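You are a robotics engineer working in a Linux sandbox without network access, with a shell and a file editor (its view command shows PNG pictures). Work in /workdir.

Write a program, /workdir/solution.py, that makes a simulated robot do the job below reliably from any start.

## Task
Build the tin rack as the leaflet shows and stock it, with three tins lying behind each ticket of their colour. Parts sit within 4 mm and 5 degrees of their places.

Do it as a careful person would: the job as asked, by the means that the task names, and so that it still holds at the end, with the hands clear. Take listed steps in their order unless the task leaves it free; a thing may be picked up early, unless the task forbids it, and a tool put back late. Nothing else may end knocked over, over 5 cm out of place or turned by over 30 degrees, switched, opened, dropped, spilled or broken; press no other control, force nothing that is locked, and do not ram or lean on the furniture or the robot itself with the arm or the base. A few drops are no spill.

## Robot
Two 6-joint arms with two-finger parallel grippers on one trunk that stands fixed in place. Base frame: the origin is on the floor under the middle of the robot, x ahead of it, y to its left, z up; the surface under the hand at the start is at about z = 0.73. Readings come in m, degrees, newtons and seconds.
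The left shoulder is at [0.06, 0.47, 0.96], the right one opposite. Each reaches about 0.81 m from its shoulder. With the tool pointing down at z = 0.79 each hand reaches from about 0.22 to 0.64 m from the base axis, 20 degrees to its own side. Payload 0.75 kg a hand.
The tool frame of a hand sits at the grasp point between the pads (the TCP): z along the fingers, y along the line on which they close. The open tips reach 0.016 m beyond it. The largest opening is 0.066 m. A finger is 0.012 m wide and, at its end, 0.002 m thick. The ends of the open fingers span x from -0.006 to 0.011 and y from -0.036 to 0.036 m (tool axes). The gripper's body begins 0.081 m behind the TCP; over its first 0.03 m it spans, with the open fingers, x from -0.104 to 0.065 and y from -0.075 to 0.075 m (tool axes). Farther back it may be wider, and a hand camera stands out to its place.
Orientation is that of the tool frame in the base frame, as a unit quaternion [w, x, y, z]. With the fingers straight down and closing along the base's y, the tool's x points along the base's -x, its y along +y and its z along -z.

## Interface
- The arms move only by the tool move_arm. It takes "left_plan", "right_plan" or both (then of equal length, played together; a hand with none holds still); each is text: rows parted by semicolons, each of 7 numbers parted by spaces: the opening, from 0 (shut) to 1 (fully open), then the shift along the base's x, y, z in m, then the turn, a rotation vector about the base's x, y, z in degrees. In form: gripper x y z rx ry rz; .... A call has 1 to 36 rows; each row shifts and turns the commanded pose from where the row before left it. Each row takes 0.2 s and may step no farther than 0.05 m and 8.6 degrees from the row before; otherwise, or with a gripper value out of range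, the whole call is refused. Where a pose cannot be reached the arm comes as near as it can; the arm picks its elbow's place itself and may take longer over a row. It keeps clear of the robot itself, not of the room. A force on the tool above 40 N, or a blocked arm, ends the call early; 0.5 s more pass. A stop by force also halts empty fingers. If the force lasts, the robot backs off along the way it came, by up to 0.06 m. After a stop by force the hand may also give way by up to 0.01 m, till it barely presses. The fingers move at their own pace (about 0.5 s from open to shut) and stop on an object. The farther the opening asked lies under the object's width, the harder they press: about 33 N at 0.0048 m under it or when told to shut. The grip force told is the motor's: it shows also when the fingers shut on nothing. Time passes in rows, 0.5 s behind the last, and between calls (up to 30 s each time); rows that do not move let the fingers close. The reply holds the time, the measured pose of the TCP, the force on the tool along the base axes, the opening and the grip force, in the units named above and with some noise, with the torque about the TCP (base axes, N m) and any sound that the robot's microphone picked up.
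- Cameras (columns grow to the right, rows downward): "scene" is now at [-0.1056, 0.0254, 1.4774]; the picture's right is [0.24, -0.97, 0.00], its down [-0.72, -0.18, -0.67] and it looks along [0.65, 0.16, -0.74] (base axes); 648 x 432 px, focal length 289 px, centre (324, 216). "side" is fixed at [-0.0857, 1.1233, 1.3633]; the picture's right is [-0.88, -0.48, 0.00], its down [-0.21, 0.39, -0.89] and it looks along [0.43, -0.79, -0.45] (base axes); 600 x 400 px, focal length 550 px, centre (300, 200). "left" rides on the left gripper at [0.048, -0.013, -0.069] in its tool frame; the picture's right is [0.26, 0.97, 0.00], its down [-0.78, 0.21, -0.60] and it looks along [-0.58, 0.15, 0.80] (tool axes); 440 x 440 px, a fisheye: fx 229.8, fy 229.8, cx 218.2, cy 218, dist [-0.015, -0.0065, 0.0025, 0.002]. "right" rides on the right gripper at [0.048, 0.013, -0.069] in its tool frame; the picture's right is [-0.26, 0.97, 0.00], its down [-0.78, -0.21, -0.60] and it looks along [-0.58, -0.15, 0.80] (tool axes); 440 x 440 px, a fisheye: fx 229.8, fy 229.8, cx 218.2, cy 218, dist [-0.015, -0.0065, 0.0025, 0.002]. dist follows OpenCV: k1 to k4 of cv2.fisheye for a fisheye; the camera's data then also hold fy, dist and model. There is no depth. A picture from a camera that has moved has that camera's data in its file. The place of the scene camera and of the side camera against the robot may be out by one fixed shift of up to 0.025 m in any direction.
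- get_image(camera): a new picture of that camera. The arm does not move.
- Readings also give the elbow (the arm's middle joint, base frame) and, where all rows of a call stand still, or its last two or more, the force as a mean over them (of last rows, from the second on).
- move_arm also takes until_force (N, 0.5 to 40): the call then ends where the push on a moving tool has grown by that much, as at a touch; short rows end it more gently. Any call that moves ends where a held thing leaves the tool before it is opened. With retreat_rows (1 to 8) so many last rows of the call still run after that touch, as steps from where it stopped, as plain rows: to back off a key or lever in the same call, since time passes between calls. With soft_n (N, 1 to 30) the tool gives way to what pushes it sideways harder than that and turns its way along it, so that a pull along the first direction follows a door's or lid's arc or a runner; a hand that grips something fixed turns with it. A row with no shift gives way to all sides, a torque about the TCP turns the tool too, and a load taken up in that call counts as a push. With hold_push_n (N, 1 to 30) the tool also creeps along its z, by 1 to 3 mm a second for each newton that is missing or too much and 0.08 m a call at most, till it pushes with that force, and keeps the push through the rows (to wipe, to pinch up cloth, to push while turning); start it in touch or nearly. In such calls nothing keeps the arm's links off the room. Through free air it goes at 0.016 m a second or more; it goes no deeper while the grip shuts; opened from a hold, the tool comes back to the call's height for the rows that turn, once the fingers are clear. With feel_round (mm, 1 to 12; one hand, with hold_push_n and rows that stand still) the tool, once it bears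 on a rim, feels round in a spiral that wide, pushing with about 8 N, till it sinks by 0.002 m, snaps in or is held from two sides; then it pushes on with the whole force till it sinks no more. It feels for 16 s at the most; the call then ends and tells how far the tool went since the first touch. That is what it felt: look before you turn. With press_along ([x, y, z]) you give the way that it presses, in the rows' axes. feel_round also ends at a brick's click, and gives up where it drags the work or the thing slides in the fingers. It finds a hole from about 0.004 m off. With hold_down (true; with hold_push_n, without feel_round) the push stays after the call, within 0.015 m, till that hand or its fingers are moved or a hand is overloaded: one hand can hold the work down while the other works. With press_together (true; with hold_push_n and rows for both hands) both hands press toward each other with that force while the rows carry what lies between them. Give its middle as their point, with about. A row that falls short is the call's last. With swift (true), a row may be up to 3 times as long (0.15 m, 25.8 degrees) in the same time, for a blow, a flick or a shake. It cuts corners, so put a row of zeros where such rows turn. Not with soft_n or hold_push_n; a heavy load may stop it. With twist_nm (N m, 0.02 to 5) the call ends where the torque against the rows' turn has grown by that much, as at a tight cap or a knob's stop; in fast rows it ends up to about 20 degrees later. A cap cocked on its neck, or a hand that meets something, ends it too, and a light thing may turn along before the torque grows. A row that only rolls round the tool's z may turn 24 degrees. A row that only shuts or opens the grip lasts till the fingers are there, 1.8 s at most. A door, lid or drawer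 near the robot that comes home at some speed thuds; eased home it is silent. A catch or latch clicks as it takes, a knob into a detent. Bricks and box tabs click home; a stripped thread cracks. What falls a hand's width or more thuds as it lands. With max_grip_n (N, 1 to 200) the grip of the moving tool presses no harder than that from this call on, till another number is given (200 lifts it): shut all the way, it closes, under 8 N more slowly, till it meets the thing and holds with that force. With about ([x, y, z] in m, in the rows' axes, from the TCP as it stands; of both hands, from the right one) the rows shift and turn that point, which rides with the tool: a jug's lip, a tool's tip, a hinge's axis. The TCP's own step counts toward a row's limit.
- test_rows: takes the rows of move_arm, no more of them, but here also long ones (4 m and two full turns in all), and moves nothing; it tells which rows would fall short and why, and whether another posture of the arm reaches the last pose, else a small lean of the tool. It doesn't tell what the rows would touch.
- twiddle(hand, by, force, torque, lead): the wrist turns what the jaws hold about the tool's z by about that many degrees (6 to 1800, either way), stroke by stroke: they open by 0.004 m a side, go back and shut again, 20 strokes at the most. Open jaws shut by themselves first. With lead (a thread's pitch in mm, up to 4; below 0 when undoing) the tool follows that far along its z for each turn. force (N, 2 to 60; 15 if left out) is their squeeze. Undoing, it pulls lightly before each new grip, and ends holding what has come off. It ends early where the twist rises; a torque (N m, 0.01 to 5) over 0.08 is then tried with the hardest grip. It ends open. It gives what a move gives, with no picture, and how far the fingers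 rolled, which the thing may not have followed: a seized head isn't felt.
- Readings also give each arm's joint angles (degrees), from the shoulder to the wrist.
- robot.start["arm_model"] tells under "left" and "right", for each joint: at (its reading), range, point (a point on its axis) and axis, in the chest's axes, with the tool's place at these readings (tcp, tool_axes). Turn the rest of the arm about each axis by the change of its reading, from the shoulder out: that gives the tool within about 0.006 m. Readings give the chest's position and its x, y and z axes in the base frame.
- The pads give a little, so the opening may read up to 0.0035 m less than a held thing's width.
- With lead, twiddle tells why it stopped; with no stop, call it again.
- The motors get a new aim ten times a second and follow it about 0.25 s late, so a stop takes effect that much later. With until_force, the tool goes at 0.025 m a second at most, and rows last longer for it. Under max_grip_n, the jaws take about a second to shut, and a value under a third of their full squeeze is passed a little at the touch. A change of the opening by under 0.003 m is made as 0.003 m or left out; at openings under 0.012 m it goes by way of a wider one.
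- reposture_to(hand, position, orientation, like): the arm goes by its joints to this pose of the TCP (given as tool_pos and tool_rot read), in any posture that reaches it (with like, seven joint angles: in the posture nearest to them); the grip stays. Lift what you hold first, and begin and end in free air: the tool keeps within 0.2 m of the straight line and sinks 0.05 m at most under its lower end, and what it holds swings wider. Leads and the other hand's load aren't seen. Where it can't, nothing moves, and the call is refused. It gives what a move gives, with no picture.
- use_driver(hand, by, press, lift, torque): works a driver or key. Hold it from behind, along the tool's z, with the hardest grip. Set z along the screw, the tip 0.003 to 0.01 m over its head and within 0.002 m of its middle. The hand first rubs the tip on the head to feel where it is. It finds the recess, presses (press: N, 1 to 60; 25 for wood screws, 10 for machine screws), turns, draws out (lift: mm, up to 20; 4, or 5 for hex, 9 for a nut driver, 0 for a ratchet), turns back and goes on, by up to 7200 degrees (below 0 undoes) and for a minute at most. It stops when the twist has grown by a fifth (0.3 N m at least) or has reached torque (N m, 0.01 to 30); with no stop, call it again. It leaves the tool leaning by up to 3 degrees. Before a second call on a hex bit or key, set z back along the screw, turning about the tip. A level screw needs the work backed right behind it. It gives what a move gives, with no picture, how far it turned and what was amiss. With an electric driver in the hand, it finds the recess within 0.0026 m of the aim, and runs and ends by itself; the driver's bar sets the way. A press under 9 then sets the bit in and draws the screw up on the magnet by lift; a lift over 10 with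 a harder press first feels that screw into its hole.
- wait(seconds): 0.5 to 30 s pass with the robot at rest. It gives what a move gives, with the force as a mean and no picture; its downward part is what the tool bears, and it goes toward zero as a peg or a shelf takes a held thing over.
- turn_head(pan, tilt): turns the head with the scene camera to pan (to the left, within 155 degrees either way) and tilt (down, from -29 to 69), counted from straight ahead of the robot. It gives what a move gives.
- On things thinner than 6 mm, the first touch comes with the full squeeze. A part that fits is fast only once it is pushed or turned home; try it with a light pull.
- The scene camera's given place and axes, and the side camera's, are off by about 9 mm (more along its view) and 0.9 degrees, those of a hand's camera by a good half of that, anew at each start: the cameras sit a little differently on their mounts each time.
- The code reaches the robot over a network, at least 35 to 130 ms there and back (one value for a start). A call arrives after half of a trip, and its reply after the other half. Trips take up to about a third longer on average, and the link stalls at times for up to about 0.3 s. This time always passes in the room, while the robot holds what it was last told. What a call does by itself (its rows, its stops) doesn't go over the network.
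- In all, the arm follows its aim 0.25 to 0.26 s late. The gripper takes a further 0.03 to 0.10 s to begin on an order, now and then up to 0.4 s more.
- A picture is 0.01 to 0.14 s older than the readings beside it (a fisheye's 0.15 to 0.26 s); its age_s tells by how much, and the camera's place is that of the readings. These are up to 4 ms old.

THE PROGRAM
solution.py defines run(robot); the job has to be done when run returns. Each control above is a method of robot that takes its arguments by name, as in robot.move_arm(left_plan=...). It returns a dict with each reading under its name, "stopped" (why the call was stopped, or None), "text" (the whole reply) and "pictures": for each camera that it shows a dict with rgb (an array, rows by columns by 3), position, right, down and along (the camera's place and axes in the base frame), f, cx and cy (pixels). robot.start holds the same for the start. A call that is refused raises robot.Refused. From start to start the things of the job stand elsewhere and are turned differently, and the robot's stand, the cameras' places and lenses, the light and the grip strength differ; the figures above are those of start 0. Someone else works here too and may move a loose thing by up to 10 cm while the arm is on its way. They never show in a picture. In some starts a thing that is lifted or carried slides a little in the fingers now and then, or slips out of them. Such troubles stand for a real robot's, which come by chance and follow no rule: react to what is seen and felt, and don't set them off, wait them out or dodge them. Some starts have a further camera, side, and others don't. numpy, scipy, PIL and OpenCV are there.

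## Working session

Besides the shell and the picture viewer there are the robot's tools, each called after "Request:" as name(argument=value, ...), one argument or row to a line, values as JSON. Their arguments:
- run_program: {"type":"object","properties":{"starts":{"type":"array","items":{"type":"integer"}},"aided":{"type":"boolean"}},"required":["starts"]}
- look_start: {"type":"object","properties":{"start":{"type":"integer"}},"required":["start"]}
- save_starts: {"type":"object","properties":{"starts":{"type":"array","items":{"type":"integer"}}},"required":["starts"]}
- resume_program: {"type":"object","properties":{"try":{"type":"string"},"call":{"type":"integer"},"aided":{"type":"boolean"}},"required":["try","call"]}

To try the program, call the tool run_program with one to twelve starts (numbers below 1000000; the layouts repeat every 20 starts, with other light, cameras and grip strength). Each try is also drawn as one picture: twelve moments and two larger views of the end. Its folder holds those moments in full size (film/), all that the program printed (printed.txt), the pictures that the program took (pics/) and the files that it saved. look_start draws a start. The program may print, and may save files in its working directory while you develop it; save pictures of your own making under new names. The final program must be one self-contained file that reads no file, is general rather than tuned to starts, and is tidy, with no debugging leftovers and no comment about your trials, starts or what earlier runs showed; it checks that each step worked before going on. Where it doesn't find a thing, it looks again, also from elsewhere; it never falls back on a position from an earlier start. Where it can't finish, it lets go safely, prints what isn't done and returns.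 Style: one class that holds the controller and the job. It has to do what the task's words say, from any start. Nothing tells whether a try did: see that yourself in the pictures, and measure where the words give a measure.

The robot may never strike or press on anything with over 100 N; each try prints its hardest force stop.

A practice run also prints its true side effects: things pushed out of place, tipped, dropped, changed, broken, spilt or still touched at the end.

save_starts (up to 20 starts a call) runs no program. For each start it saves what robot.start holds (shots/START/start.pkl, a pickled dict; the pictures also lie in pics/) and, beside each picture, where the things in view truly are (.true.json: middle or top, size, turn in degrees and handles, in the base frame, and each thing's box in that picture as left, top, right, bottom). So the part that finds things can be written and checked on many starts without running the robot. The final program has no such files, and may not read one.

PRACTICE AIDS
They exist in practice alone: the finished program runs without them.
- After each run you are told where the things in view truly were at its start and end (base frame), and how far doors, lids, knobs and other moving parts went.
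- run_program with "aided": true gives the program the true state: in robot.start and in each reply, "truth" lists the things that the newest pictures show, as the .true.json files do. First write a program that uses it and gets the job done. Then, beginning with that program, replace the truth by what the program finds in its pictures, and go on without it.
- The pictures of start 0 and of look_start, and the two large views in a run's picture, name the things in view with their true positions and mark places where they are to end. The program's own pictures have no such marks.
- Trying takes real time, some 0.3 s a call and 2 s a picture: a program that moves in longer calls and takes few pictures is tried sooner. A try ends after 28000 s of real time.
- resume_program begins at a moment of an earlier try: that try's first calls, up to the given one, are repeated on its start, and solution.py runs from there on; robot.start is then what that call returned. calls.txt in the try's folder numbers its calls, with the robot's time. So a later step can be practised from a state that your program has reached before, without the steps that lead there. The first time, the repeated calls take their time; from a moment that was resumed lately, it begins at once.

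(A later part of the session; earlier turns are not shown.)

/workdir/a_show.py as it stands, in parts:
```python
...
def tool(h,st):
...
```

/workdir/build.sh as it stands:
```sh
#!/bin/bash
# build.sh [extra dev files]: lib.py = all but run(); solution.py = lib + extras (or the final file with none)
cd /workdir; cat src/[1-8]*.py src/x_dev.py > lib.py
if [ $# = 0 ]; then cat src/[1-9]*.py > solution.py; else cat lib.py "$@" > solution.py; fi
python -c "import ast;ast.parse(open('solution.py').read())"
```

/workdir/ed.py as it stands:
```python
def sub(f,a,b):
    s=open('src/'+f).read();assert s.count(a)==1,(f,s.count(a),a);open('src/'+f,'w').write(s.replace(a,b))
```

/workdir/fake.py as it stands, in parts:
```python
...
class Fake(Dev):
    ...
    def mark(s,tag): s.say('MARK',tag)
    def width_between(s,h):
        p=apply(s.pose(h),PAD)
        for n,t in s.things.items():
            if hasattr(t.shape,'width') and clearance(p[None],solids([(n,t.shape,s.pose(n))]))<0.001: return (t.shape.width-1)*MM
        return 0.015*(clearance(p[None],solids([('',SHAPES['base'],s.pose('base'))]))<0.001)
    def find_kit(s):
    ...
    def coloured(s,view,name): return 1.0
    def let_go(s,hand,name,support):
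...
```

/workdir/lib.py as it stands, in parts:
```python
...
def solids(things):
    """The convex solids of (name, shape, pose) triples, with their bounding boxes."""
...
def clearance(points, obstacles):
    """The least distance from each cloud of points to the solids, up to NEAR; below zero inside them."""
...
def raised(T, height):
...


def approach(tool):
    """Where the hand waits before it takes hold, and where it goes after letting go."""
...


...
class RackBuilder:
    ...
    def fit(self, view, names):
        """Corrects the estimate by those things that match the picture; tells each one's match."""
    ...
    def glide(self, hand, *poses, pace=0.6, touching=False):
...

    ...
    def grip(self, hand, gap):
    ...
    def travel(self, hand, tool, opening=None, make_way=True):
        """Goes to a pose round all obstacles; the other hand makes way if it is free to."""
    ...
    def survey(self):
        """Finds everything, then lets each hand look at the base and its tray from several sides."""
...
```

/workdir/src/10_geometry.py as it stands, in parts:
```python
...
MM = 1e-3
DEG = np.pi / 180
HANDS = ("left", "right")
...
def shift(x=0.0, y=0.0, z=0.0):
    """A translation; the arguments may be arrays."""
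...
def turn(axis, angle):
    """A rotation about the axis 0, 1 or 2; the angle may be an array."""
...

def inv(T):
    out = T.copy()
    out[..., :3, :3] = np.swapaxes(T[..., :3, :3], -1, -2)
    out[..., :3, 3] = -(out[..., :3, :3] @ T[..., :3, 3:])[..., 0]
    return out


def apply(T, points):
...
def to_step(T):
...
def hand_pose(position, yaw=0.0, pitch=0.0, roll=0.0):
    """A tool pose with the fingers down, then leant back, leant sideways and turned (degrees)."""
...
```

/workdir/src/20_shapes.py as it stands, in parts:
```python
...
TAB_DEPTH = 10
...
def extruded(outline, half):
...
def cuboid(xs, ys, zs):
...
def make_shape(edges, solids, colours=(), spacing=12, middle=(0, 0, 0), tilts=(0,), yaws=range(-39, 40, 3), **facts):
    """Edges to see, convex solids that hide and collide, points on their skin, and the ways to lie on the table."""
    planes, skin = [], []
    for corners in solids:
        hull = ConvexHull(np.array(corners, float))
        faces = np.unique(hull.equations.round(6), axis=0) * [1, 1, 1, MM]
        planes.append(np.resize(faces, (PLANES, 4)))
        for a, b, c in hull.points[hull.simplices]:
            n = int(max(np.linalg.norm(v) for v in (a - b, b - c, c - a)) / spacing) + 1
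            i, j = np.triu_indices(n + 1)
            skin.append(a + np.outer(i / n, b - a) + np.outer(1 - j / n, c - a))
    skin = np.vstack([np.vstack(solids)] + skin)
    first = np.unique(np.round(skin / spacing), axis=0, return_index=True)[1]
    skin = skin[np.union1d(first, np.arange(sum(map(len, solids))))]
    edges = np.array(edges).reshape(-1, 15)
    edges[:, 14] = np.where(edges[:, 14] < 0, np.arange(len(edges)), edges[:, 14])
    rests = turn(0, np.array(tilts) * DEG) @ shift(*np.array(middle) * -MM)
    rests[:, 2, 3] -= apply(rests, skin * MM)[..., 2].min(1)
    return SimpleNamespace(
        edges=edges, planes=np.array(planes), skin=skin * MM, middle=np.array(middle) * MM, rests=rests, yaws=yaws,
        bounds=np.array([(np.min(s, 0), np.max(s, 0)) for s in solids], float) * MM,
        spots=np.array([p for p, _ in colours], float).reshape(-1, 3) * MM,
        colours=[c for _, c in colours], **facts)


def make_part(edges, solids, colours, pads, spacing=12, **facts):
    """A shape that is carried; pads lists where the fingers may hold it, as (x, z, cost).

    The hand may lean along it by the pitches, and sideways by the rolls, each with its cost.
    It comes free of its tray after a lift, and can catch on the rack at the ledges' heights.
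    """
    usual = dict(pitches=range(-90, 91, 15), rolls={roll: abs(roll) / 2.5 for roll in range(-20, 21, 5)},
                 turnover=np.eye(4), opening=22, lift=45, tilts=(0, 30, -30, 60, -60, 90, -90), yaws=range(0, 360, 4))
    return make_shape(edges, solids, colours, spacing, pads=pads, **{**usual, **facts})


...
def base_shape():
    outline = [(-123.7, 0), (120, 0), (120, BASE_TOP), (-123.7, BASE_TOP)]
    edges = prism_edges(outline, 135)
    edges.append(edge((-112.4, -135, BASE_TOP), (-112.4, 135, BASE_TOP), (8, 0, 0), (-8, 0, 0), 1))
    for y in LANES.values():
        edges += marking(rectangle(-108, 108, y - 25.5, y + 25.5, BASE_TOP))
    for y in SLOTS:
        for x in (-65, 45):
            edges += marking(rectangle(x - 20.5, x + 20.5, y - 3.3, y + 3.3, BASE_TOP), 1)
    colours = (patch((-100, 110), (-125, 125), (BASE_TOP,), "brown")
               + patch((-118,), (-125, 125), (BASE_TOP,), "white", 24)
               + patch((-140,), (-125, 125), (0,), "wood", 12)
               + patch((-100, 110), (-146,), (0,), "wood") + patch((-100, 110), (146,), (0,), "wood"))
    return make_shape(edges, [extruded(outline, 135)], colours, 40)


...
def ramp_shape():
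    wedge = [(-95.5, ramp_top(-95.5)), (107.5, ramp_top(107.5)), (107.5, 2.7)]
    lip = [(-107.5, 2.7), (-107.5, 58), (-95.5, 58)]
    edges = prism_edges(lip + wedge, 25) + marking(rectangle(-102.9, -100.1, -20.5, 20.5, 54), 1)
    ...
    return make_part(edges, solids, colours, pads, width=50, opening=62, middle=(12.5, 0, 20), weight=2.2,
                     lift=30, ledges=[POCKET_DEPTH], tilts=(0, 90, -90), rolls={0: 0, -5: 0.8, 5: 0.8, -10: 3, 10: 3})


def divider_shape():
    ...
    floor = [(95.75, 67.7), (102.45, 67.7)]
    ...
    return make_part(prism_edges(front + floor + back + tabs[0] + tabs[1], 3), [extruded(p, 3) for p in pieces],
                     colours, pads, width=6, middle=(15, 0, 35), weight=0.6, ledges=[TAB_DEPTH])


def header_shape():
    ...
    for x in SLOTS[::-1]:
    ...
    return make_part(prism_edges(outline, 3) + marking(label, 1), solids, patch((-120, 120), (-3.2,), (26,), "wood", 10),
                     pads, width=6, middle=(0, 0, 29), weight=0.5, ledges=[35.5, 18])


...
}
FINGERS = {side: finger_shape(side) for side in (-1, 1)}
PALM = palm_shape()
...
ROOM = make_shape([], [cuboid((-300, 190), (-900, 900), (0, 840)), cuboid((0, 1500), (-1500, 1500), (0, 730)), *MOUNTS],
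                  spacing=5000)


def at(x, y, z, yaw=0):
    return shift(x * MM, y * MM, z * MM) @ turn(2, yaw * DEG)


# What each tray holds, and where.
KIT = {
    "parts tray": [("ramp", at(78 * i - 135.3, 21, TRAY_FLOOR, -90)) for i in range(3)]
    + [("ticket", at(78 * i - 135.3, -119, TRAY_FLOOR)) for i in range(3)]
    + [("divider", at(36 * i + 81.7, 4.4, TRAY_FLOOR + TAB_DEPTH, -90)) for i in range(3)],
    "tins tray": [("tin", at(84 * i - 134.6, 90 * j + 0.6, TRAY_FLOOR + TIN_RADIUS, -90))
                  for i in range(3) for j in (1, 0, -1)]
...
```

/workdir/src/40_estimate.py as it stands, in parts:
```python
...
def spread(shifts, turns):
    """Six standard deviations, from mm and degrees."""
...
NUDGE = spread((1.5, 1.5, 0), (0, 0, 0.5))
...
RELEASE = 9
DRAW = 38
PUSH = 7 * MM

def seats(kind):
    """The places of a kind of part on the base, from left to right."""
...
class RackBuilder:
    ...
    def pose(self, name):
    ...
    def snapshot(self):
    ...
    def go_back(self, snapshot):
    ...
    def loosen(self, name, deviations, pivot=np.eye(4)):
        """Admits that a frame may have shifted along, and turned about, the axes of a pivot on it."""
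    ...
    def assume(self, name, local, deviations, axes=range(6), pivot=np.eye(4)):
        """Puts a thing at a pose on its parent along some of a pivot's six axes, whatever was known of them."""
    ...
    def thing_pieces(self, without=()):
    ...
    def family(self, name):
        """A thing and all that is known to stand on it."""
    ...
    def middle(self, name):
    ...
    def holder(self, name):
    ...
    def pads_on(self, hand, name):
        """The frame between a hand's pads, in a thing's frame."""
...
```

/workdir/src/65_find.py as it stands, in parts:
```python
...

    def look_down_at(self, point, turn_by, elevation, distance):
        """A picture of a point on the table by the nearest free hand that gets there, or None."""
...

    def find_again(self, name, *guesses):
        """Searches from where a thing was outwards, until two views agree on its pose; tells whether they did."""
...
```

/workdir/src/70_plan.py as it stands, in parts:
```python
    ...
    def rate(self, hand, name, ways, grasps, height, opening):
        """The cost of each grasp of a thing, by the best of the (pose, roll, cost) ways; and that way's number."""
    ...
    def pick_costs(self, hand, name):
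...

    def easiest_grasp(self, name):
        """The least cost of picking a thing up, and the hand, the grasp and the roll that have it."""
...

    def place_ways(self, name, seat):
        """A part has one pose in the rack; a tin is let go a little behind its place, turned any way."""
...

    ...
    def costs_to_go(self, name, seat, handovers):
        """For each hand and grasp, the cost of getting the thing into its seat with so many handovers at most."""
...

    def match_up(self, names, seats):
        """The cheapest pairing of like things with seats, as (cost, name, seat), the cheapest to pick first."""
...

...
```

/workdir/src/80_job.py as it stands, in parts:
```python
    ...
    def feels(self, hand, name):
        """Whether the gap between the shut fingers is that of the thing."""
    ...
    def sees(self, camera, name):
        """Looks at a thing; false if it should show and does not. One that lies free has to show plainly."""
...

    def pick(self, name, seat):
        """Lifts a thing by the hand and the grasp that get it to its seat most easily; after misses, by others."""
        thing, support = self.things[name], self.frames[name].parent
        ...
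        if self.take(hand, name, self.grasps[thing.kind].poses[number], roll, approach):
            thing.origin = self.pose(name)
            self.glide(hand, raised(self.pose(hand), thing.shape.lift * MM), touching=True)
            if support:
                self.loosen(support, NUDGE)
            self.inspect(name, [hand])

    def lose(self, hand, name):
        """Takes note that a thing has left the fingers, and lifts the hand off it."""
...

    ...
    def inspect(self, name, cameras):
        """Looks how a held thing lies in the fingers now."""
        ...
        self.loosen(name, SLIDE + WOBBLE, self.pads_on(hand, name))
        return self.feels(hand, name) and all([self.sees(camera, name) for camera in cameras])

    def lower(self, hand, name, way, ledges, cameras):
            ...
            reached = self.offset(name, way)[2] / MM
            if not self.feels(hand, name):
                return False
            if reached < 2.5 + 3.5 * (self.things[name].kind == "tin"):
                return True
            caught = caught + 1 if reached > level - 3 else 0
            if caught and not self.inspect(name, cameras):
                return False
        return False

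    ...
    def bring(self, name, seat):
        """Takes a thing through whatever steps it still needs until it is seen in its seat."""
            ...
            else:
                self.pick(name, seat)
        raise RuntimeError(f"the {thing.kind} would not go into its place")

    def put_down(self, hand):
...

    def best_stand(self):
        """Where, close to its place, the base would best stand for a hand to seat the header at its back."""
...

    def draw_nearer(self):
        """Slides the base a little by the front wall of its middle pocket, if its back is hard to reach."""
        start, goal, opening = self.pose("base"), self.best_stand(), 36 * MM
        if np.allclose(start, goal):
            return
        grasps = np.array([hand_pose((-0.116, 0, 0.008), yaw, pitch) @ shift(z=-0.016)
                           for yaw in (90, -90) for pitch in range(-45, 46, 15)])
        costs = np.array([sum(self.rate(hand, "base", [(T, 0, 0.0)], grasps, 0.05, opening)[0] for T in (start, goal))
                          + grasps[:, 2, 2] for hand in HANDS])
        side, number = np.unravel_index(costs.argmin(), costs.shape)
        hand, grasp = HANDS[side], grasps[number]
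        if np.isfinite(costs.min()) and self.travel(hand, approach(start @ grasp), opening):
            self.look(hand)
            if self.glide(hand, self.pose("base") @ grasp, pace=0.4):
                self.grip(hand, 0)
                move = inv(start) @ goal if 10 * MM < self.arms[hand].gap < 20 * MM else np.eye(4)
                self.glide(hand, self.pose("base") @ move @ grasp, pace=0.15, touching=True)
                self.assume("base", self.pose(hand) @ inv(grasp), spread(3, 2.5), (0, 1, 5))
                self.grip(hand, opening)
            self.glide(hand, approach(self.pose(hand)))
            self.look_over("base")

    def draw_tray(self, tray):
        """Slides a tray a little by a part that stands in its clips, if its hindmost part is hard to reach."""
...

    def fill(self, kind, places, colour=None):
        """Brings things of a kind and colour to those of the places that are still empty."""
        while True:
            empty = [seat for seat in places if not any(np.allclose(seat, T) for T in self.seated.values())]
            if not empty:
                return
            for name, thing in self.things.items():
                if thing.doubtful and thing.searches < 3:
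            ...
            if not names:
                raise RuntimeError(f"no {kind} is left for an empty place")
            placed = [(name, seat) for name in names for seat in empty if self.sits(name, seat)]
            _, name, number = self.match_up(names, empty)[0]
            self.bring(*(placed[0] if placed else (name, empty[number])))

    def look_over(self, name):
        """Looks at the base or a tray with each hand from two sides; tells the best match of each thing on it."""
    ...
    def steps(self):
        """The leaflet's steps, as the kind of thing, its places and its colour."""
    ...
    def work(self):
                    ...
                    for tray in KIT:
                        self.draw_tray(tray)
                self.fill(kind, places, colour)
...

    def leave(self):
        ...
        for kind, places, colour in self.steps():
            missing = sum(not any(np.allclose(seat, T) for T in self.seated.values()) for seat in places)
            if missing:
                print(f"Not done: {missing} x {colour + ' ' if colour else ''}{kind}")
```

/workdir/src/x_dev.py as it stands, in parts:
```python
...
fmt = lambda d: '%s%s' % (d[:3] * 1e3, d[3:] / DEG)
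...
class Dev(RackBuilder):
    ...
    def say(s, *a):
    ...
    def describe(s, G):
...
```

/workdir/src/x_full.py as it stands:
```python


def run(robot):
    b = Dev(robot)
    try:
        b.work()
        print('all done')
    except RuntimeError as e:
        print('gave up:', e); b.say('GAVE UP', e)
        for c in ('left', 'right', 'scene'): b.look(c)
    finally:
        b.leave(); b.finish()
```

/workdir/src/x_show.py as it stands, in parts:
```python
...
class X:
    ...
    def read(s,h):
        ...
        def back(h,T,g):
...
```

View /workdir/v/s.png

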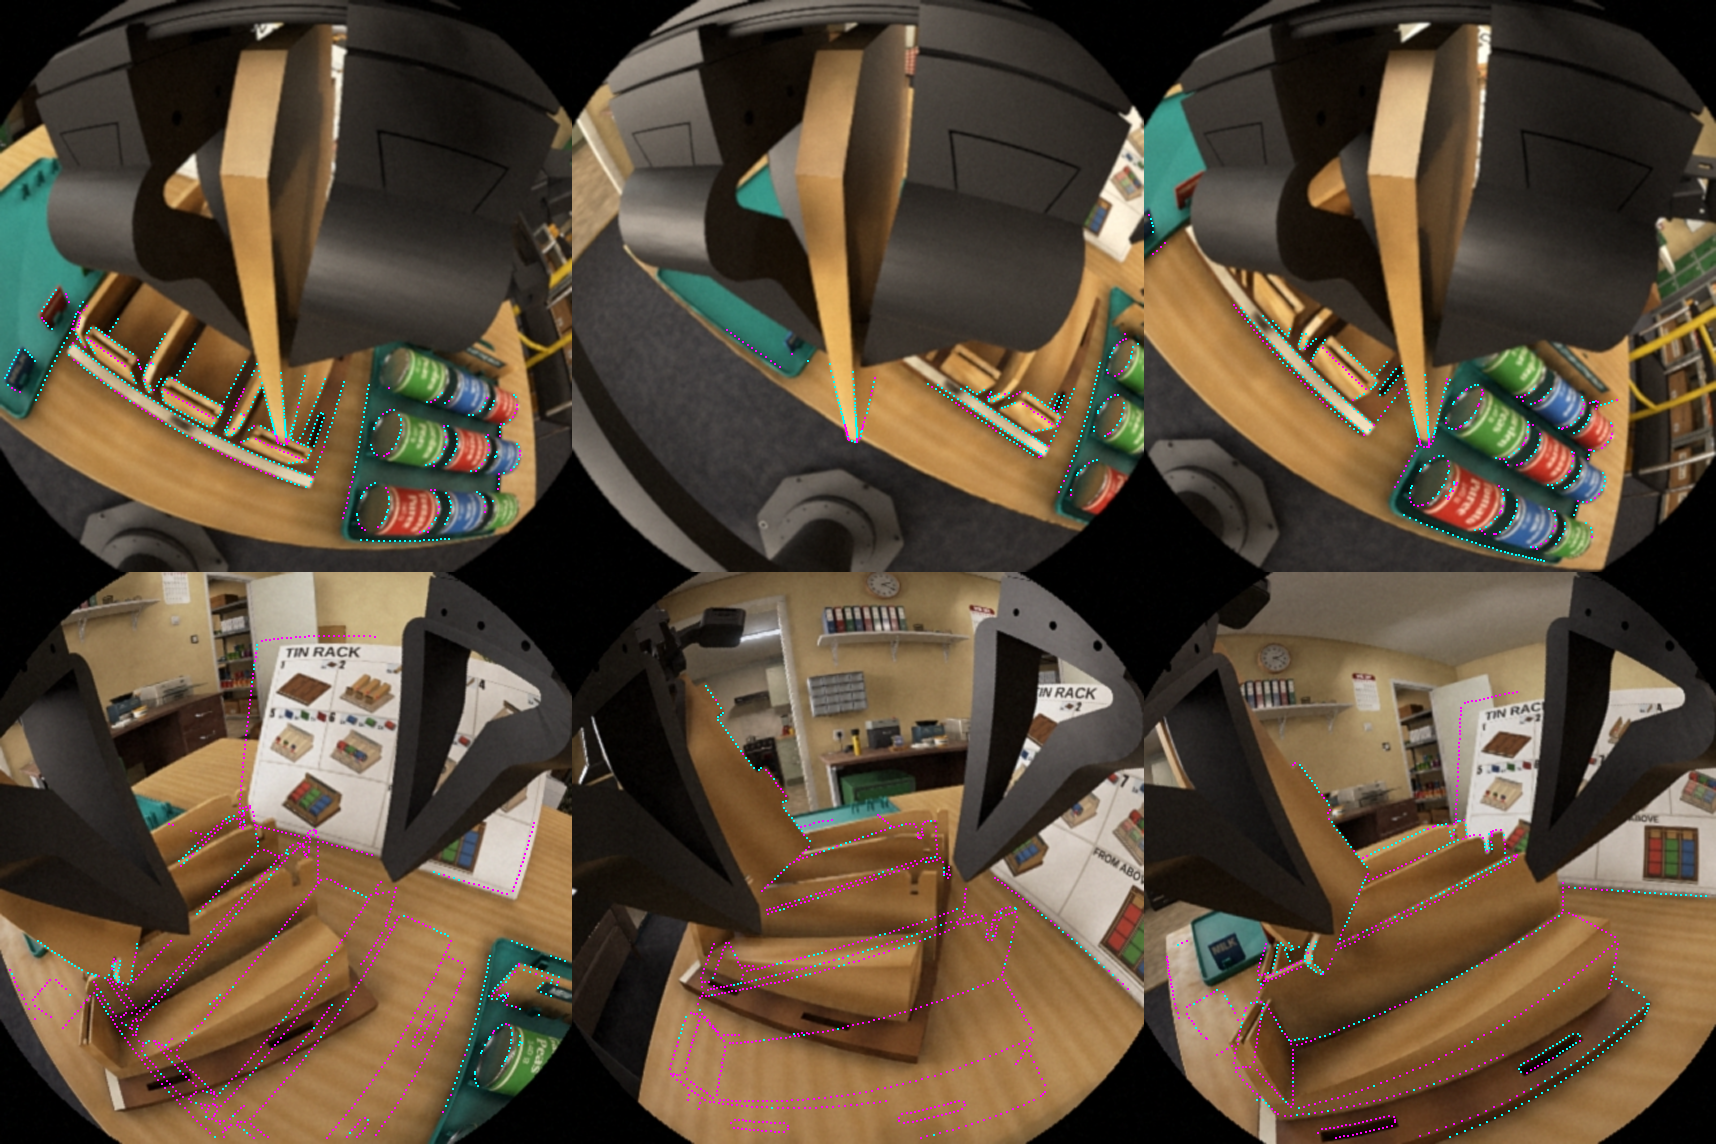

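```bash
cd /workdir && export OMP_NUM_THREADS=1 OPENBLAS_NUM_THREADS=1 && cp -r src src_013 && python - <<'E'
from ed import sub
import re
# at() moves to the geometry
sub('20_shapes.py','''def at(x, y, z, yaw=0):
    return shift(x * MM, y * MM, z * MM) @ turn(2, yaw * DEG)


# What each''','''# What each''')
sub('20_shapes.py','''                  spacing=5000)


# What''','''                  spacing=5000)

# What''')
sub('10_geometry.py','''def inv(T):
''','''def at(x, y, z, yaw=0):
    """A level pose, from mm and degrees."""
    return shift(x * MM, y * MM, z * MM) @ turn(2, yaw * DEG)


def inv(T):
''')
sub('20_shapes.py','''    """Edges to see, convex solids that hide and collide, points on their skin, and the ways to lie on the table."""
''','''    """Edges to see, convex solids that hide and collide, points on their skin, and the ways to lie on the table.

    What can be slid about has a wall to hold it by: the fingertips' pose there, and its thickness.
    """
''')
sub('20_shapes.py','[extruded(outline, 135)], colours, 40)','[extruded(outline, 135)], colours, 40, wall=(at(-116, 0, 8, 90), 15.7))')
sub('20_shapes.py','''rolls={0: 0, -5: 0.8, 5: 0.8, -10: 3, 10: 3})''','''rolls={0: 0, -5: 0.8, 5: 0.8, -10: 3, 10: 3},
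                     wall=(at(-101.5, 0, 37, 90), 12))''')
sub('20_shapes.py','weight=0.6, ledges=[TAB_DEPTH])','weight=0.6, ledges=[TAB_DEPTH], wall=(at(5, 0, 46), 6))')
sub('20_shapes.py','weight=0.5, ledges=[35.5, 18])','weight=0.5, ledges=[35.5, 18], wall=(at(0, 0, 32), 6))')
sub('20_shapes.py','rolls={roll: abs(roll) / 2.5 for roll in range(-20, 21, 5)},\n                 turnover','rolls={roll: roll ** 2 / 10 for roll in range(-15, 16, 5)},\n                 turnover')
s=open('src/70_plan.py').read()
a=s.index('    def easiest_grasp');b=s.index('    def place_ways')
s=s[:a]+'''    def pick_cost(self, name):
        return min(self.pick_costs(hand, name)[0].min() for hand in HANDS)

'''+s[b:]
s=s.replace('''    def match_up(self, names, seats):''','''    def whole_cost(self, name, seat):
        onward = self.costs_to_go(name, seat, 2)
        return min((self.pick_costs(hand, name)[0] + onward[hand]).min() for hand in HANDS)

    def best_move(self, name, moves, cost):
        """The (x, y, yaw) move that keeps a thing clear of the others and, with its effort, makes a cost least."""
        frame, start, shape = self.frames[name], self.frames[name].local, self.things[name].shape
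        others, rated = solids(self.thing_pieces(self.family(name))), [(cost(), None)]
        for x, y, yaw in moves:
            frame.local = start @ at(x, y, 0, yaw)
            if clearance(apply(raised(self.pose(name), 14 * MM), shape.skin), others) > 12 * MM:
                rated.append((cost() + 1 + np.linalg.norm((x / 60, y / 40, yaw / 12)), at(x, y, 0, yaw)))
        frame.local = start
        return min(rated, key=lambda move: move[0])[1]

    def match_up(self, names, seats):''')
open('src/70_plan.py','w').write(s)

s=open('src/80_job.py').read()
a=s.index('    def best_stand');b=s.index('    def fill(')
s=s[:a]+'''    def draw_nearer(self):
        """Slides the base a little if its back, where the header goes, is hard to reach."""
        header = next(name for name, thing in self.things.items() if thing.kind == "header")
        move = self.best_move("base", product((0, -20, -38), (0, -8, 8), (0, -4, 4, -8, 8)),
                              lambda: self.whole_cost(header, seats("header")[0]))
        if move is not None:
            self.slide("base", move, "base")

    def fetch_from_back(self, tray):
        """Draws a tray nearer if its hindmost divider is hard to reach, seats that, and pushes the tray back."""
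        upright = [name for name in self.family(tray) if self.things[name].kind in ("divider", "header")]
        upright.sort(key=lambda name: self.middle(name)[0])
        if len(upright) > 1 and self.pick_cost(upright[-1]) > 2.4 and self.slide(tray, at(-72, 0, 0), upright[0]):
            empty = self.empty(seats("divider"))
            self.bring(upright[-1], min(empty, key=lambda seat: self.whole_cost(upright[-1], seat)))
            self.slide(tray, at(45, 0, 0), upright[0])

    def empty(self, places):
        return [seat for seat in places if not any(np.allclose(seat, T) for T in self.seated.values())]

'''+s[b:]
open('src/80_job.py','w').write(s)
sub('80_job.py','''        while True:
            empty = [seat for seat in places if not any(np.allclose(seat, T) for T in self.seated.values())]
            if not empty:
                return
''','''        while self.empty(places):
''')
sub('80_job.py','''                raise RuntimeError(f"no {kind} is left for an empty place")
''','''                raise RuntimeError(f"no {kind} is left for an empty place")
            empty = self.empty(places)
''')
sub('80_job.py','''            missing = sum(not any(np.allclose(seat, T) for T in self.seated.values()) for seat in places)
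            if missing:
                print(f"Not done: {missing} x''','''            if self.empty(places):
                print(f"Not done: {len(self.empty(places))} x''')
sub('80_job.py','''                        self.draw_tray(tray)''','''                        self.fetch_from_back(tray)''')
sub('40_estimate.py','DRAW = 38\n','')
sub('80_job.py','''    def pick(self, name, seat):
''','''    def slide(self, name, move, handle):
        """Slides a thing by a move in its own axes, holding its own wall or that of a part in its clips."""
        frame, (wall, width) = self.frames[name], self.things[handle].shape.wall
        opening = (width + 20) * MM
        for _ in range(3):
            if not all(self.find_again(other) for other in (name, handle) if self.things[other].doubtful):
                return False
            grasps = np.array([inv(self.pose(name)) @ self.pose(handle) @ wall @ hand_pose((0, 0, 0), yaw, pitch)
                               for yaw in (0, 180) for pitch in range(-45, 46, 15)]) @ shift(z=-0.016)
            start, costs = frame.local, grasps[:, 2, 2]
            for local in (start @ move, start):
                frame.local = local
                costs = costs + [self.rate(hand, name, [(self.pose(name), 0, 0.0)], grasps, 0.05, opening)[0]
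                                 for hand in HANDS]
            side, number = np.unravel_index(costs.argmin(), costs.shape)
            hand, grasp = HANDS[side], grasps[number]
            if not (np.isfinite(costs.min()) and self.travel(hand, approach(self.pose(name) @ grasp), opening)):
                return False
            gripped = self.sees(hand, handle) and self.glide(hand, self.pose(name) @ grasp, pace=0.4)
            if gripped:
                self.grip(hand, 0)
                gripped = abs(self.arms[hand].gap / MM - width) < 5
            if gripped:
                self.glide(hand, self.pose(name) @ move @ grasp, pace=0.15, touching=True)
                self.assume(name, inv(self.pose(frame.parent)) @ self.pose(hand) @ inv(grasp), spread(3, 2.5),
                            (0, 1, 5), shift(*grasp[:3, 3]))
            self.grip(hand, opening)
            self.glide(hand, approach(self.pose(name) @ grasp))
            if gripped:
                self.look_over(name)
                return True
            self.things[handle].doubtful = True
        return False

    def make_room(self, name):
        """Slides a ramp by its lip to where it is easier to pick, if it is hemmed in; tells whether it did."""
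        if self.things[name].kind != "ramp" or self.pose(name)[2, 2] < 0.95 or self.pick_cost(name) < 3:
            return False
        move = self.best_move(name, product((0, -15, 15), (-45, -25, 25, 45), (0,)), lambda: self.pick_cost(name))
        return move is not None and self.slide(name, move, name)

    def pick(self, name, seat):
''')
sub('80_job.py','''            else:
                self.pick(name, seat)
''','''            elif not self.make_room(name):
                self.pick(name, seat)
''')
sub('80_job.py','''            thing.origin = self.pose(name)
            self.glide(hand, raised(self.pose(hand), thing.shape.lift * MM), touching=True)
            if support:
                self.loosen(support, NUDGE)
            self.inspect(name, [hand])
''','''            thing.origin, tool = self.pose(name), self.pose(hand)
            self.glide(hand, raised(tool, thing.shape.lift * MM), touching=True)
            if support:
                self.loosen(support, NUDGE)
            if self.pose(hand)[2, 3] - tool[2, 3] > (thing.shape.lift - 12) * MM:
                self.inspect(name, [hand])
            else:
                self.glide(hand, tool, pace=0.3, touching=True)
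                self.let_go(hand, name, support)
                thing.doubtful = True
''')
sub('80_job.py','''        return self.feels(hand, name) and all([self.sees(camera, name) for camera in cameras])
''','''        if not self.feels(hand, name):
            return False
        seen = [self.sees(camera, name) for camera in cameras]
        if not any(seen):
            self.find_in_hand(self.views[cameras[0]], name)
        return all(seen)
''')
s=open('src/65_find.py').read()
s=s.replace('''    def look_down_at(self''','''    def find_in_hand(self, view, name):
        """Tries whether a held thing has swung round between the pads."""
        pads, before = self.pads_on(self.holder(name), name), self.snapshot()
        fits = [(4, before)]
        for angle in np.arange(-120, 121, 10) * DEG:
            self.assume(name, self.frames[name].local @ pads @ turn(1, angle) @ inv(pads),
                        spread((6, 0, 6), (0, 5, 0)), (0, 2, 4), pads)
            count, share = self.fit(view, [name])[name]
            fits.append((count * (share * self.coloured(view, name) - 0.55), self.snapshot()))
            self.go_back(before)
        self.go_back(max(fits, key=lambda fit: fit[0])[1])

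    def look_down_at(self''')
open('src/65_find.py','w').write(s)
s=open('src/x_dev.py').read()
a=s.index('    def best_stand');b=s.index('    def lose')
s=s[:a]+'''    def slide(s, name, move, handle):
        s.mark('slide'); T = s.pose(name); s.say('SLIDE', name, fmt(to_step(T)), 'by', fmt(to_step(move)), handle); ok = super().slide(name, move, handle)
        s.say('SLID', ok, fmt(to_step(inv(T) @ s.pose(name)))); s.notes.append('slide %s@%d' % (name, s.robot.n)); return ok
    def find_in_hand(s, view, name):
        old = s.describe(inv(s.frames[name].local)); super().find_in_hand(view, name); s.say('INHAND', name, old, '->', s.describe(inv(s.frames[name].local))); s.notes.append('inhand %s@%d' % (name, s.robot.n))
'''+s[b:]
open('src/x_dev.py','w').write(s)
s=open('fake.py').read()
s=s.replace("if hasattr(t.shape,'width') and clearance(p[None],solids([(n,t.shape,s.pose(n))]))<0.001: return (t.shape.width-1)*MM","if hasattr(t.shape,'width') and clearance(p[None],solids([(n,t.shape,s.pose(n))]))<0.001: return 0.011 if t.kind=='ramp' and apply(inv(s.pose(n)),p)[0]<-0.095 else (t.shape.width-1)*MM")
open('fake.py','w').write(s)
E
./build.sh src/x_full.py
cat > t_block.py <<'E'
"""t_block.py layout:thing:dx:dy ... : a thing moved at the start; plans the ramps"""
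from fake import *
for a in sys.argv[1:]:
    i,n,dx,dy=a.split(':');n=n.replace('_',' ');b=Fake(int(i));b.survey();b.draw_nearer();f=b.frames[n];f.local=at(float(dx),float(dy),0)@f.local
    try: b.fill(*b.steps()[0]);r='ok'
    except RuntimeError as e: r=str(e)
    print(a,r);print(*[l for l in b.out.getvalue().split('\n') if any(k in l for k in('TAKE','SLID','MISSED','FAILED'))],sep='\n',flush=True)
E
python t_fake.py 7 12 & python t_block.py 16:ramp_4:23:-20 16:ramp_2:22:5 7:ramp_4:28:0 3:ramp_3:-20:-18 3:ramp_3:14:10; wait; grep -E "TAKE|MISSED|SLID|FAILED" v/fake_7.txt | head -22
```

```text
16:ramp_4:23:-20 ok
[12 36] SLIDE base [538.8 101.  730. ][0. 0. 0.] by [-38.   0.   0.][0. 0. 4.] base
[23 66] SLID True [-37.98  -0.01  -0.  ][ 0. -0.  4.]
[23 66] TAKE left ramp 2 u25.5 y0.0 z23.6 p0.0 roll 0
[35 94] TAKE left ramp 3 u12.5 y0.0 z21.3 p-0.0f roll 0
[49 132] SLIDE ramp 4 [539. 397. 734.][  0.   0. -90.] by [-15. -45.   0.][0. 0. 0.] ramp 4
[57 155] SLID True [-15.   -44.99   0.  ][-0.    0.    0.01]
[57 155] TAKE left ramp 4 u25.5 y0.0 z23.6 p30.0f roll 0
16:ramp_2:22:5 ok
[12 36] SLIDE base [538.8 101.  730. ][0. 0. 0.] by [-38.   0.   0.][0. 0. 4.] base
[23 66] SLID True [-37.98  -0.01  -0.  ][ 0. -0.  4.]
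[23 66] TAKE left ramp 4 u12.5 y0.0 z28.3 p15.0 roll 5
[36 101] SLIDE ramp 2 [382. 422. 734.][  0.   0. -90.] by [  0. -25.   0.][0. 0. 0.] ramp 2
[44 120] SLID True [ -0. -25.   0.][0. 0. 0.]
[44 120] TAKE left ramp 2 u25.5 y0.0 z23.6 p0.0 roll 0
[56 146] TAKE left ramp 3 u25.5 y0.0 z23.6 p30.0f roll 0
7:ramp_4:28:0 ok
[12 37] SLIDE base [561.8  -2.  730. ][ 0.  0. -1.] by [-38.  -8.   0.][ 0.  0. -8.] base
[23 69] SLID True [-38.04  -8.    -0.  ][ 0.  0. -8.]
[23 69] TAKE left ramp 2 u25.5 y0.0 z23.6 p30.0 roll 0
[36 102] TAKE left ramp 3 u-0.5 y0.0 z25.9 p30.0f roll 0
[50 142] SLIDE ramp 4 [594. 317. 734.][  0.   0. -90.] by [  0. -45.   0.][0. 0. 0.] ramp 4
[58 166] SLID True [ -0.   -45.01   0.  ][ 0. -0. -0.]
[58 166] TAKE left ramp 4 u51.5 y0.0 z28.3 p-15.0 roll 0
[64 185] TAKE right ramp 4 u25.5 y0.0 z30.6 p45.0 roll 0
7 ok calls 341 looks 180 t 921 takes 23 missed 0 places 20 failed 0 cpu 43 elbow [(37, 'tin 19'), (38, 'tin 20'), (40, ''), (40, 'tin 18'), (41, 'tin 18')] j2 66
3:ramp_3:-20:-18 ok
[12 39] TAKE left ramp 4 u12.5 y0.0 z28.3 p15.0 roll 5
[24 74] SLIDE ramp 2 [310. 367. 734.][  0.   0. -90.] by [  0. -25.   0.][0. 0. 0.] ramp 2
[30 86] SLID True [ -0. -25.  -0.][ 0.  0. -0.]
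[30 86] TAKE left ramp 2 u25.5 y0.0 z23.6 p0.0 roll 0
[42 113] TAKE left ramp 3 u-0.5 y0.0 z25.9 p30.0f roll 0
3:ramp_3:14:10 ok
[12 39] TAKE left ramp 2 u25.5 y0.0 z23.6 p0.0 roll 0
[25 73] TAKE left ramp 3 u12.5 y0.0 z28.3 p15.0 roll 5
[38 111] TAKE left ramp 4 u-0.5 y0.0 z25.9 p30.0f roll 10
12 ok calls 326 looks 175 t 862 takes 27 missed 0 places 20 failed 0 cpu 45 elbow [(30, 'divider 22'), (37, 'header 21'), (40, 'tin 13'), (41, 'header 21'), (42, 'tin 17')] j2 68
[12 37] SLIDE base [561.8  -2.  730. ][ 0.  0. -1.] by [-38.  -8.   0.][ 0.  0. -8.] base
[23 69] SLID True [-38.04  -8.    -0.  ][ 0.  0. -8.]
[23 69] TAKE left ramp 2 u25.5 y0.0 z30.6 p-30.0f roll 0
[29 88] TAKE right ramp 2 u-13.5 y0.0 z23.6 p30.0f roll 0
[43 124] TAKE left ramp 3 u-0.5 y0.0 z25.9 p30.0f roll 0
[57 167] TAKE left ramp 4 u12.5 y0.0 z28.3 p15.0f roll 5
[71 210] SLIDE parts tray [545.3 296.  730. ][0. 0. 0.] by [-72.   0.   0.][0. 0. 0.] divider 8
[80 243] SLID True [-72.     0.05   0.  ][ 0.   -0.    0.01]
[80 243] TAKE left divider 10 u15.0 y0.0 z51.6 p15.0f roll 0
[93 275] SLIDE parts tray [473.3  296.05 730.  ][ 0.   -0.    0.01] by [45.  0.  0.][0. 0. 0.] divider 8
[101 297] SLID True [45.   -0.06  0.  ][ 0.  0. -0.]
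[101 297] SLIDE tins tray [ 540.25 -313.15  730.  ][ 0.  0. -1.] by [-72.   0.   0.][0. 0. 0.] header 21
[110 326] SLID True [-71.98   0.01   0.01][ 0. -0.  0.]
[110 326] TAKE right divider 22 u15.0 y0.0 z51.6 p0.0 roll 0
[122 351] SLIDE tins tray [ 468.28 -311.89  730.01][ 0. -0. -1.] by [45.  0.  0.][0. 0. 0.] header 21
[130 374] SLID True [45.03  0.04 -0.  ][0. 0. 0.]
[130 374] TAKE left divider 8 u-25.0 y0.0 z43.8 p15.0f roll 0
[143 411] TAKE left divider 9 u-5.0 y0.0 z47.7 p45.0f roll 0
[158 455] TAKE right header 21 u60.0 y0.0 z38.5 p-45.0 roll 0
[171 487] TAKE left ticket 5 u0.0 y0.0 z30.0 p30.0 roll 0
[184 523] TAKE left ticket 7 u0.0 y0.0 z30.0 p10.0 roll 0
[197 556] TAKE left ticket 6 u0.0 y0.0 z30.0 p0.0 roll 0
```

```bash
cd /workdir && export OMP_NUM_THREADS=1 OPENBLAS_NUM_THREADS=1 && python - <<'E'
from ed import sub
sub('20_shapes.py','''FINGERS = {''','''TRAY_RIM = make_shape([], [cuboid(xs, ys, (0, 80)) for side in (-1, 1) for xs, ys in (
    ((side * 171, side * 172), (-137, 137)), ((-172, 172), (side * 136, side * 137)))], spacing=5000)
FINGERS = {''')
sub('70_plan.py','''        others, rated = solids(self.thing_pieces(self.family(name))), [(cost(), None)]
''','''        others = solids(self.thing_pieces(self.family(name)) + [("rim", TRAY_RIM, self.pose(tray)) for tray in KIT])
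        rated = [(cost(), None)]
''')
sub('80_job.py','''        """Slides a ramp by its lip to where it is easier to pick, if it is hemmed in; tells whether it did."""
        if self.things[name].kind != "ramp" or self.pose(name)[2, 2] < 0.95 or self.pick_cost(name) < 3:
            return False
        move = self.best_move(name, product((0, -15, 15), (-45, -25, 25, 45), (0,)), lambda: self.pick_cost(name))
        return move is not None and self.slide(name, move, name)
''','''        """Slides a ramp that is hemmed in, or another one beside it, by its lip; tells whether it did."""
        ramps = [other for other, thing in self.things.items() if thing.kind == "ramp" and other not in self.seated
                 and not thing.doubtful and self.pose(other)[2, 2] > 0.95]
        if name in ramps and self.pick_cost(name) > 4:
            for ramp in sorted(ramps, key=lambda other: other != name):
                move = self.best_move(ramp, cuboid((0, -15, 15), (-45, -25, 25, 45), [0]), lambda: self.pick_cost(name))
                if move is not None and self.slide(ramp, move, ramp):
                    return True
        return False
''')
E
./build.sh src/x_full.py; cat > t_rc.py <<'E'
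from fake import *
for i in (0,3,7,11,16):
    b=Fake(i);b.find_kit();o=['%.1f'%b.pick_cost(n) for n in('ramp 2','ramp 3','ramp 4')]
    for n in('ramp 2','ramp 3'): b.frames[n].local=at(0,0,-500)
    T=b.frames['ramp 4'].local
    for dx in (0,2,4,6,8,10,12,14,16):
        b.frames['ramp 4'].local=at(dx,0,0)@T;o.append('%d:%.1f'%(dx,b.pick_cost('ramp 4')))
    print(i,*o)
E
python t_rc.py & python t_block.py 16:ramp_4:23:-20 16:ramp_2:22:5 3:ramp_3:-20:-18 3:ramp_3:21:0; wait
```

```text
16:ramp_4:23:-20 ok
[12 36] SLIDE base [538.8 101.  730. ][0. 0. 0.] by [-38.   0.   0.][0. 0. 4.] base
[23 66] SLID True [-37.98  -0.01  -0.  ][ 0. -0.  4.]
[23 66] TAKE left ramp 2 u25.5 y0.0 z23.6 p0.0 roll 0
[35 94] TAKE left ramp 3 u12.5 y0.0 z21.3 p-0.0f roll 0
[49 132] SLIDE ramp 4 [539. 397. 734.][  0.   0. -90.] by [-15. -45.   0.][0. 0. 0.] ramp 4
[57 155] SLID True [-15.   -44.99   0.  ][-0.    0.    0.01]
[57 155] TAKE left ramp 4 u25.5 y0.0 z23.6 p30.0f roll 0
0 0.0 0.0 1.3 0:1.3 2:1.6 4:3.1 6:3.4 8:3.8 10:inf 12:inf 14:inf 16:inf
3 0.0 0.0 1.3 0:1.3 2:1.6 4:3.1 6:3.4 8:3.8 10:inf 12:inf 14:inf 16:inf
7 0.0 0.0 1.3 0:1.3 2:1.6 4:3.1 6:3.4 8:3.8 10:inf 12:inf 14:inf 16:inf
11 0.0 0.0 1.3 0:1.3 2:1.6 4:3.1 6:3.4 8:3.8 10:inf 12:inf 14:inf 16:inf
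16 0.0 0.0 1.3 0:1.3 2:1.6 4:3.1 6:3.4 8:3.8 10:inf 12:inf 14:inf 16:inf
16:ramp_2:22:5 ok
[12 36] SLIDE base [538.8 101.  730. ][0. 0. 0.] by [-38.   0.   0.][0. 0. 4.] base
[23 66] SLID True [-37.98  -0.01  -0.  ][ 0. -0.  4.]
[23 66] TAKE left ramp 4 u12.5 y0.0 z28.3 p15.0 roll 5
[36 101] SLIDE ramp 3 [438. 417. 734.][  0.   0. -90.] by [15. 25.  0.][0. 0. 0.] ramp 3
[44 119] SLID True [15.   25.01 -0.  ][0. 0. 0.]
[44 119] TAKE left ramp 2 u25.5 y0.0 z23.6 p0.0 roll 0
[56 145] TAKE left ramp 3 u25.5 y0.0 z23.6 p30.0f roll 0
3:ramp_3:-20:-18 ok
[12 39] TAKE left ramp 4 u12.5 y0.0 z28.3 p15.0 roll 5
[24 74] SLIDE ramp 3 [368. 349. 734.][  0.   0. -90.] by [ 0. 25.  0.][0. 0. 0.] ramp 3
[32 94] SLID True [-0. 25.  0.][-0.  0. -0.]
[32 94] TAKE left ramp 2 u25.5 y0.0 z23.6 p0.0 roll 0
[44 121] TAKE left ramp 3 u-0.5 y0.0 z25.9 p30.0f roll 0
3:ramp_3:21:0 ok
[12 39] TAKE left ramp 2 u25.5 y0.0 z23.6 p0.0 roll 0
[25 73] SLIDE ramp 3 [409. 367. 734.][  0.   0. -90.] by [ 15. -25.   0.][0. 0. 0.] ramp 3
[33 93] SLID True [ 15. -25.   0.][-0.  0.  0.]
[33 93] TAKE left ramp 3 u25.5 y0.0 z23.6 p15.0 roll 0
[46 129] TAKE left ramp 4 u-0.5 y0.0 z25.9 p30.0f roll 10
```

```bash
cd /workdir && export OMP_NUM_THREADS=1 OPENBLAS_NUM_THREADS=1 && python - <<'E'
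from ed import sub
sub('80_job.py','self.pick_cost(name) > 4:','self.pick_cost(name) > 3:')
E
./build.sh src/x_full.py; for d in runs/01[123]_*; do grep -A6 STAND $d/dev.txt | grep -v "TAKE\|MARK" | sed -E 's/ +/ /g' | awk -v d=${d#runs/} 'NR==1{s=$0} NR==3&&/look/{l=$0} NR>3&&/touch/{print d, substr(s,index(s,"->"),40), substr(l,index(l,"base:"),14), substr($0,index($0,"err"),70)}'; done
```

```text
011_start22 -> [-38. 0. 0.][-0. 0. 4.] 0s base:188/0.97  err [ 3.1 1.9 -1.7] [-0.2 -0.3 0.4] F [ 7.8 -5.1 -6.4] gap 16.8 
011_start27 -> [-38. -8. 0.][-0. 0. -4.] 0s base:233/1.00  err [ 7.1 5.6 -0.2] [-0.1 -0.2 1. ] F [12.3 -8.8 -6.2] gap 16.7 
011_start35 -> [-20. 0. 0.][-0. -0. -4.] 0s base:226/0.99  err [ 5.2 4.3 -3. ] [ 0.2 -0. 0.8] F [ 3.8 -3.3 -7.3] gap 16.6 
011_start36 -> [-38. -8. 0.][-0. 0. 4.] 0s base:216/1.00  err [ 5.1 4. -1. ] [-0.1 -0.3 0.4] F [ 9.6 -7.7 -5.6] gap 16.5 
012_start42 -> [-38. 0. 0.][ 0. -0. 4.] 0s base:233/1.00  err [ 4.7 3.9 -0.6] [ 0. -0.2 0.1] F [ 9.2 -5. -5.4] gap 16.8 
012_start47 -> [-38. -8. 0.][ 0. 0. -8.] 0s base:214/0.99  err [9.1 5.1 1.5] [-0.1 -0.1 1.5] F [12.9 -9. -5.4] gap 16.7 
012_start55 -> [-20. 0. 0.][ 0. 0. -4.] 0s base:205/1.00  err [ 5.5 4.2 -2.9] [ 0.1 -0.1 0.9] F [ 10.2 -10.1 -6.5] gap 16.6 
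013_start107 -> [-38. -8. 0.][-0. 0. -8.] 0s base:204/1.00  err [8.4 5.3 0.5] [-0.4 -0.3 1.5] F [ 12.5 -10.2 -4.3] gap 16.5 
013_start67 -> [-38. -8. 0.][ 0. 0. -8.] 0s base:214/1.00  err [ 6.6 5.4 -1.7] [-0.1 -0.1 1.2] F [12.4 -9.5 -5.8] gap 16.5 
013_start75 -> [-20. 0. 0.][ 0. -0. -4.] 1s base:194/0.98  err [ 6.4 2.8 -0.2] [ 0.1 -0.2 1. ] F [10.3 -9.8 -5. ] gap 16.6 
013_start76 -> [-38. 0. 0.][0. 0. 4.] 0s base:236/1.00  err [ 5.4 3.1 -0.8] [-0.2 -0.3 0.2] F [ 9.7 -6.3 -4.7] gap 16.5 
013_start87 -> [-38. -8. 0.][ 0. 0. -8.] 0s base:219/0.99  err [ 7.8 5.8 -0.2] [-0.2 0. 1.2] F [ 8.3 -5.3 -5.3] gap 16.5 
```

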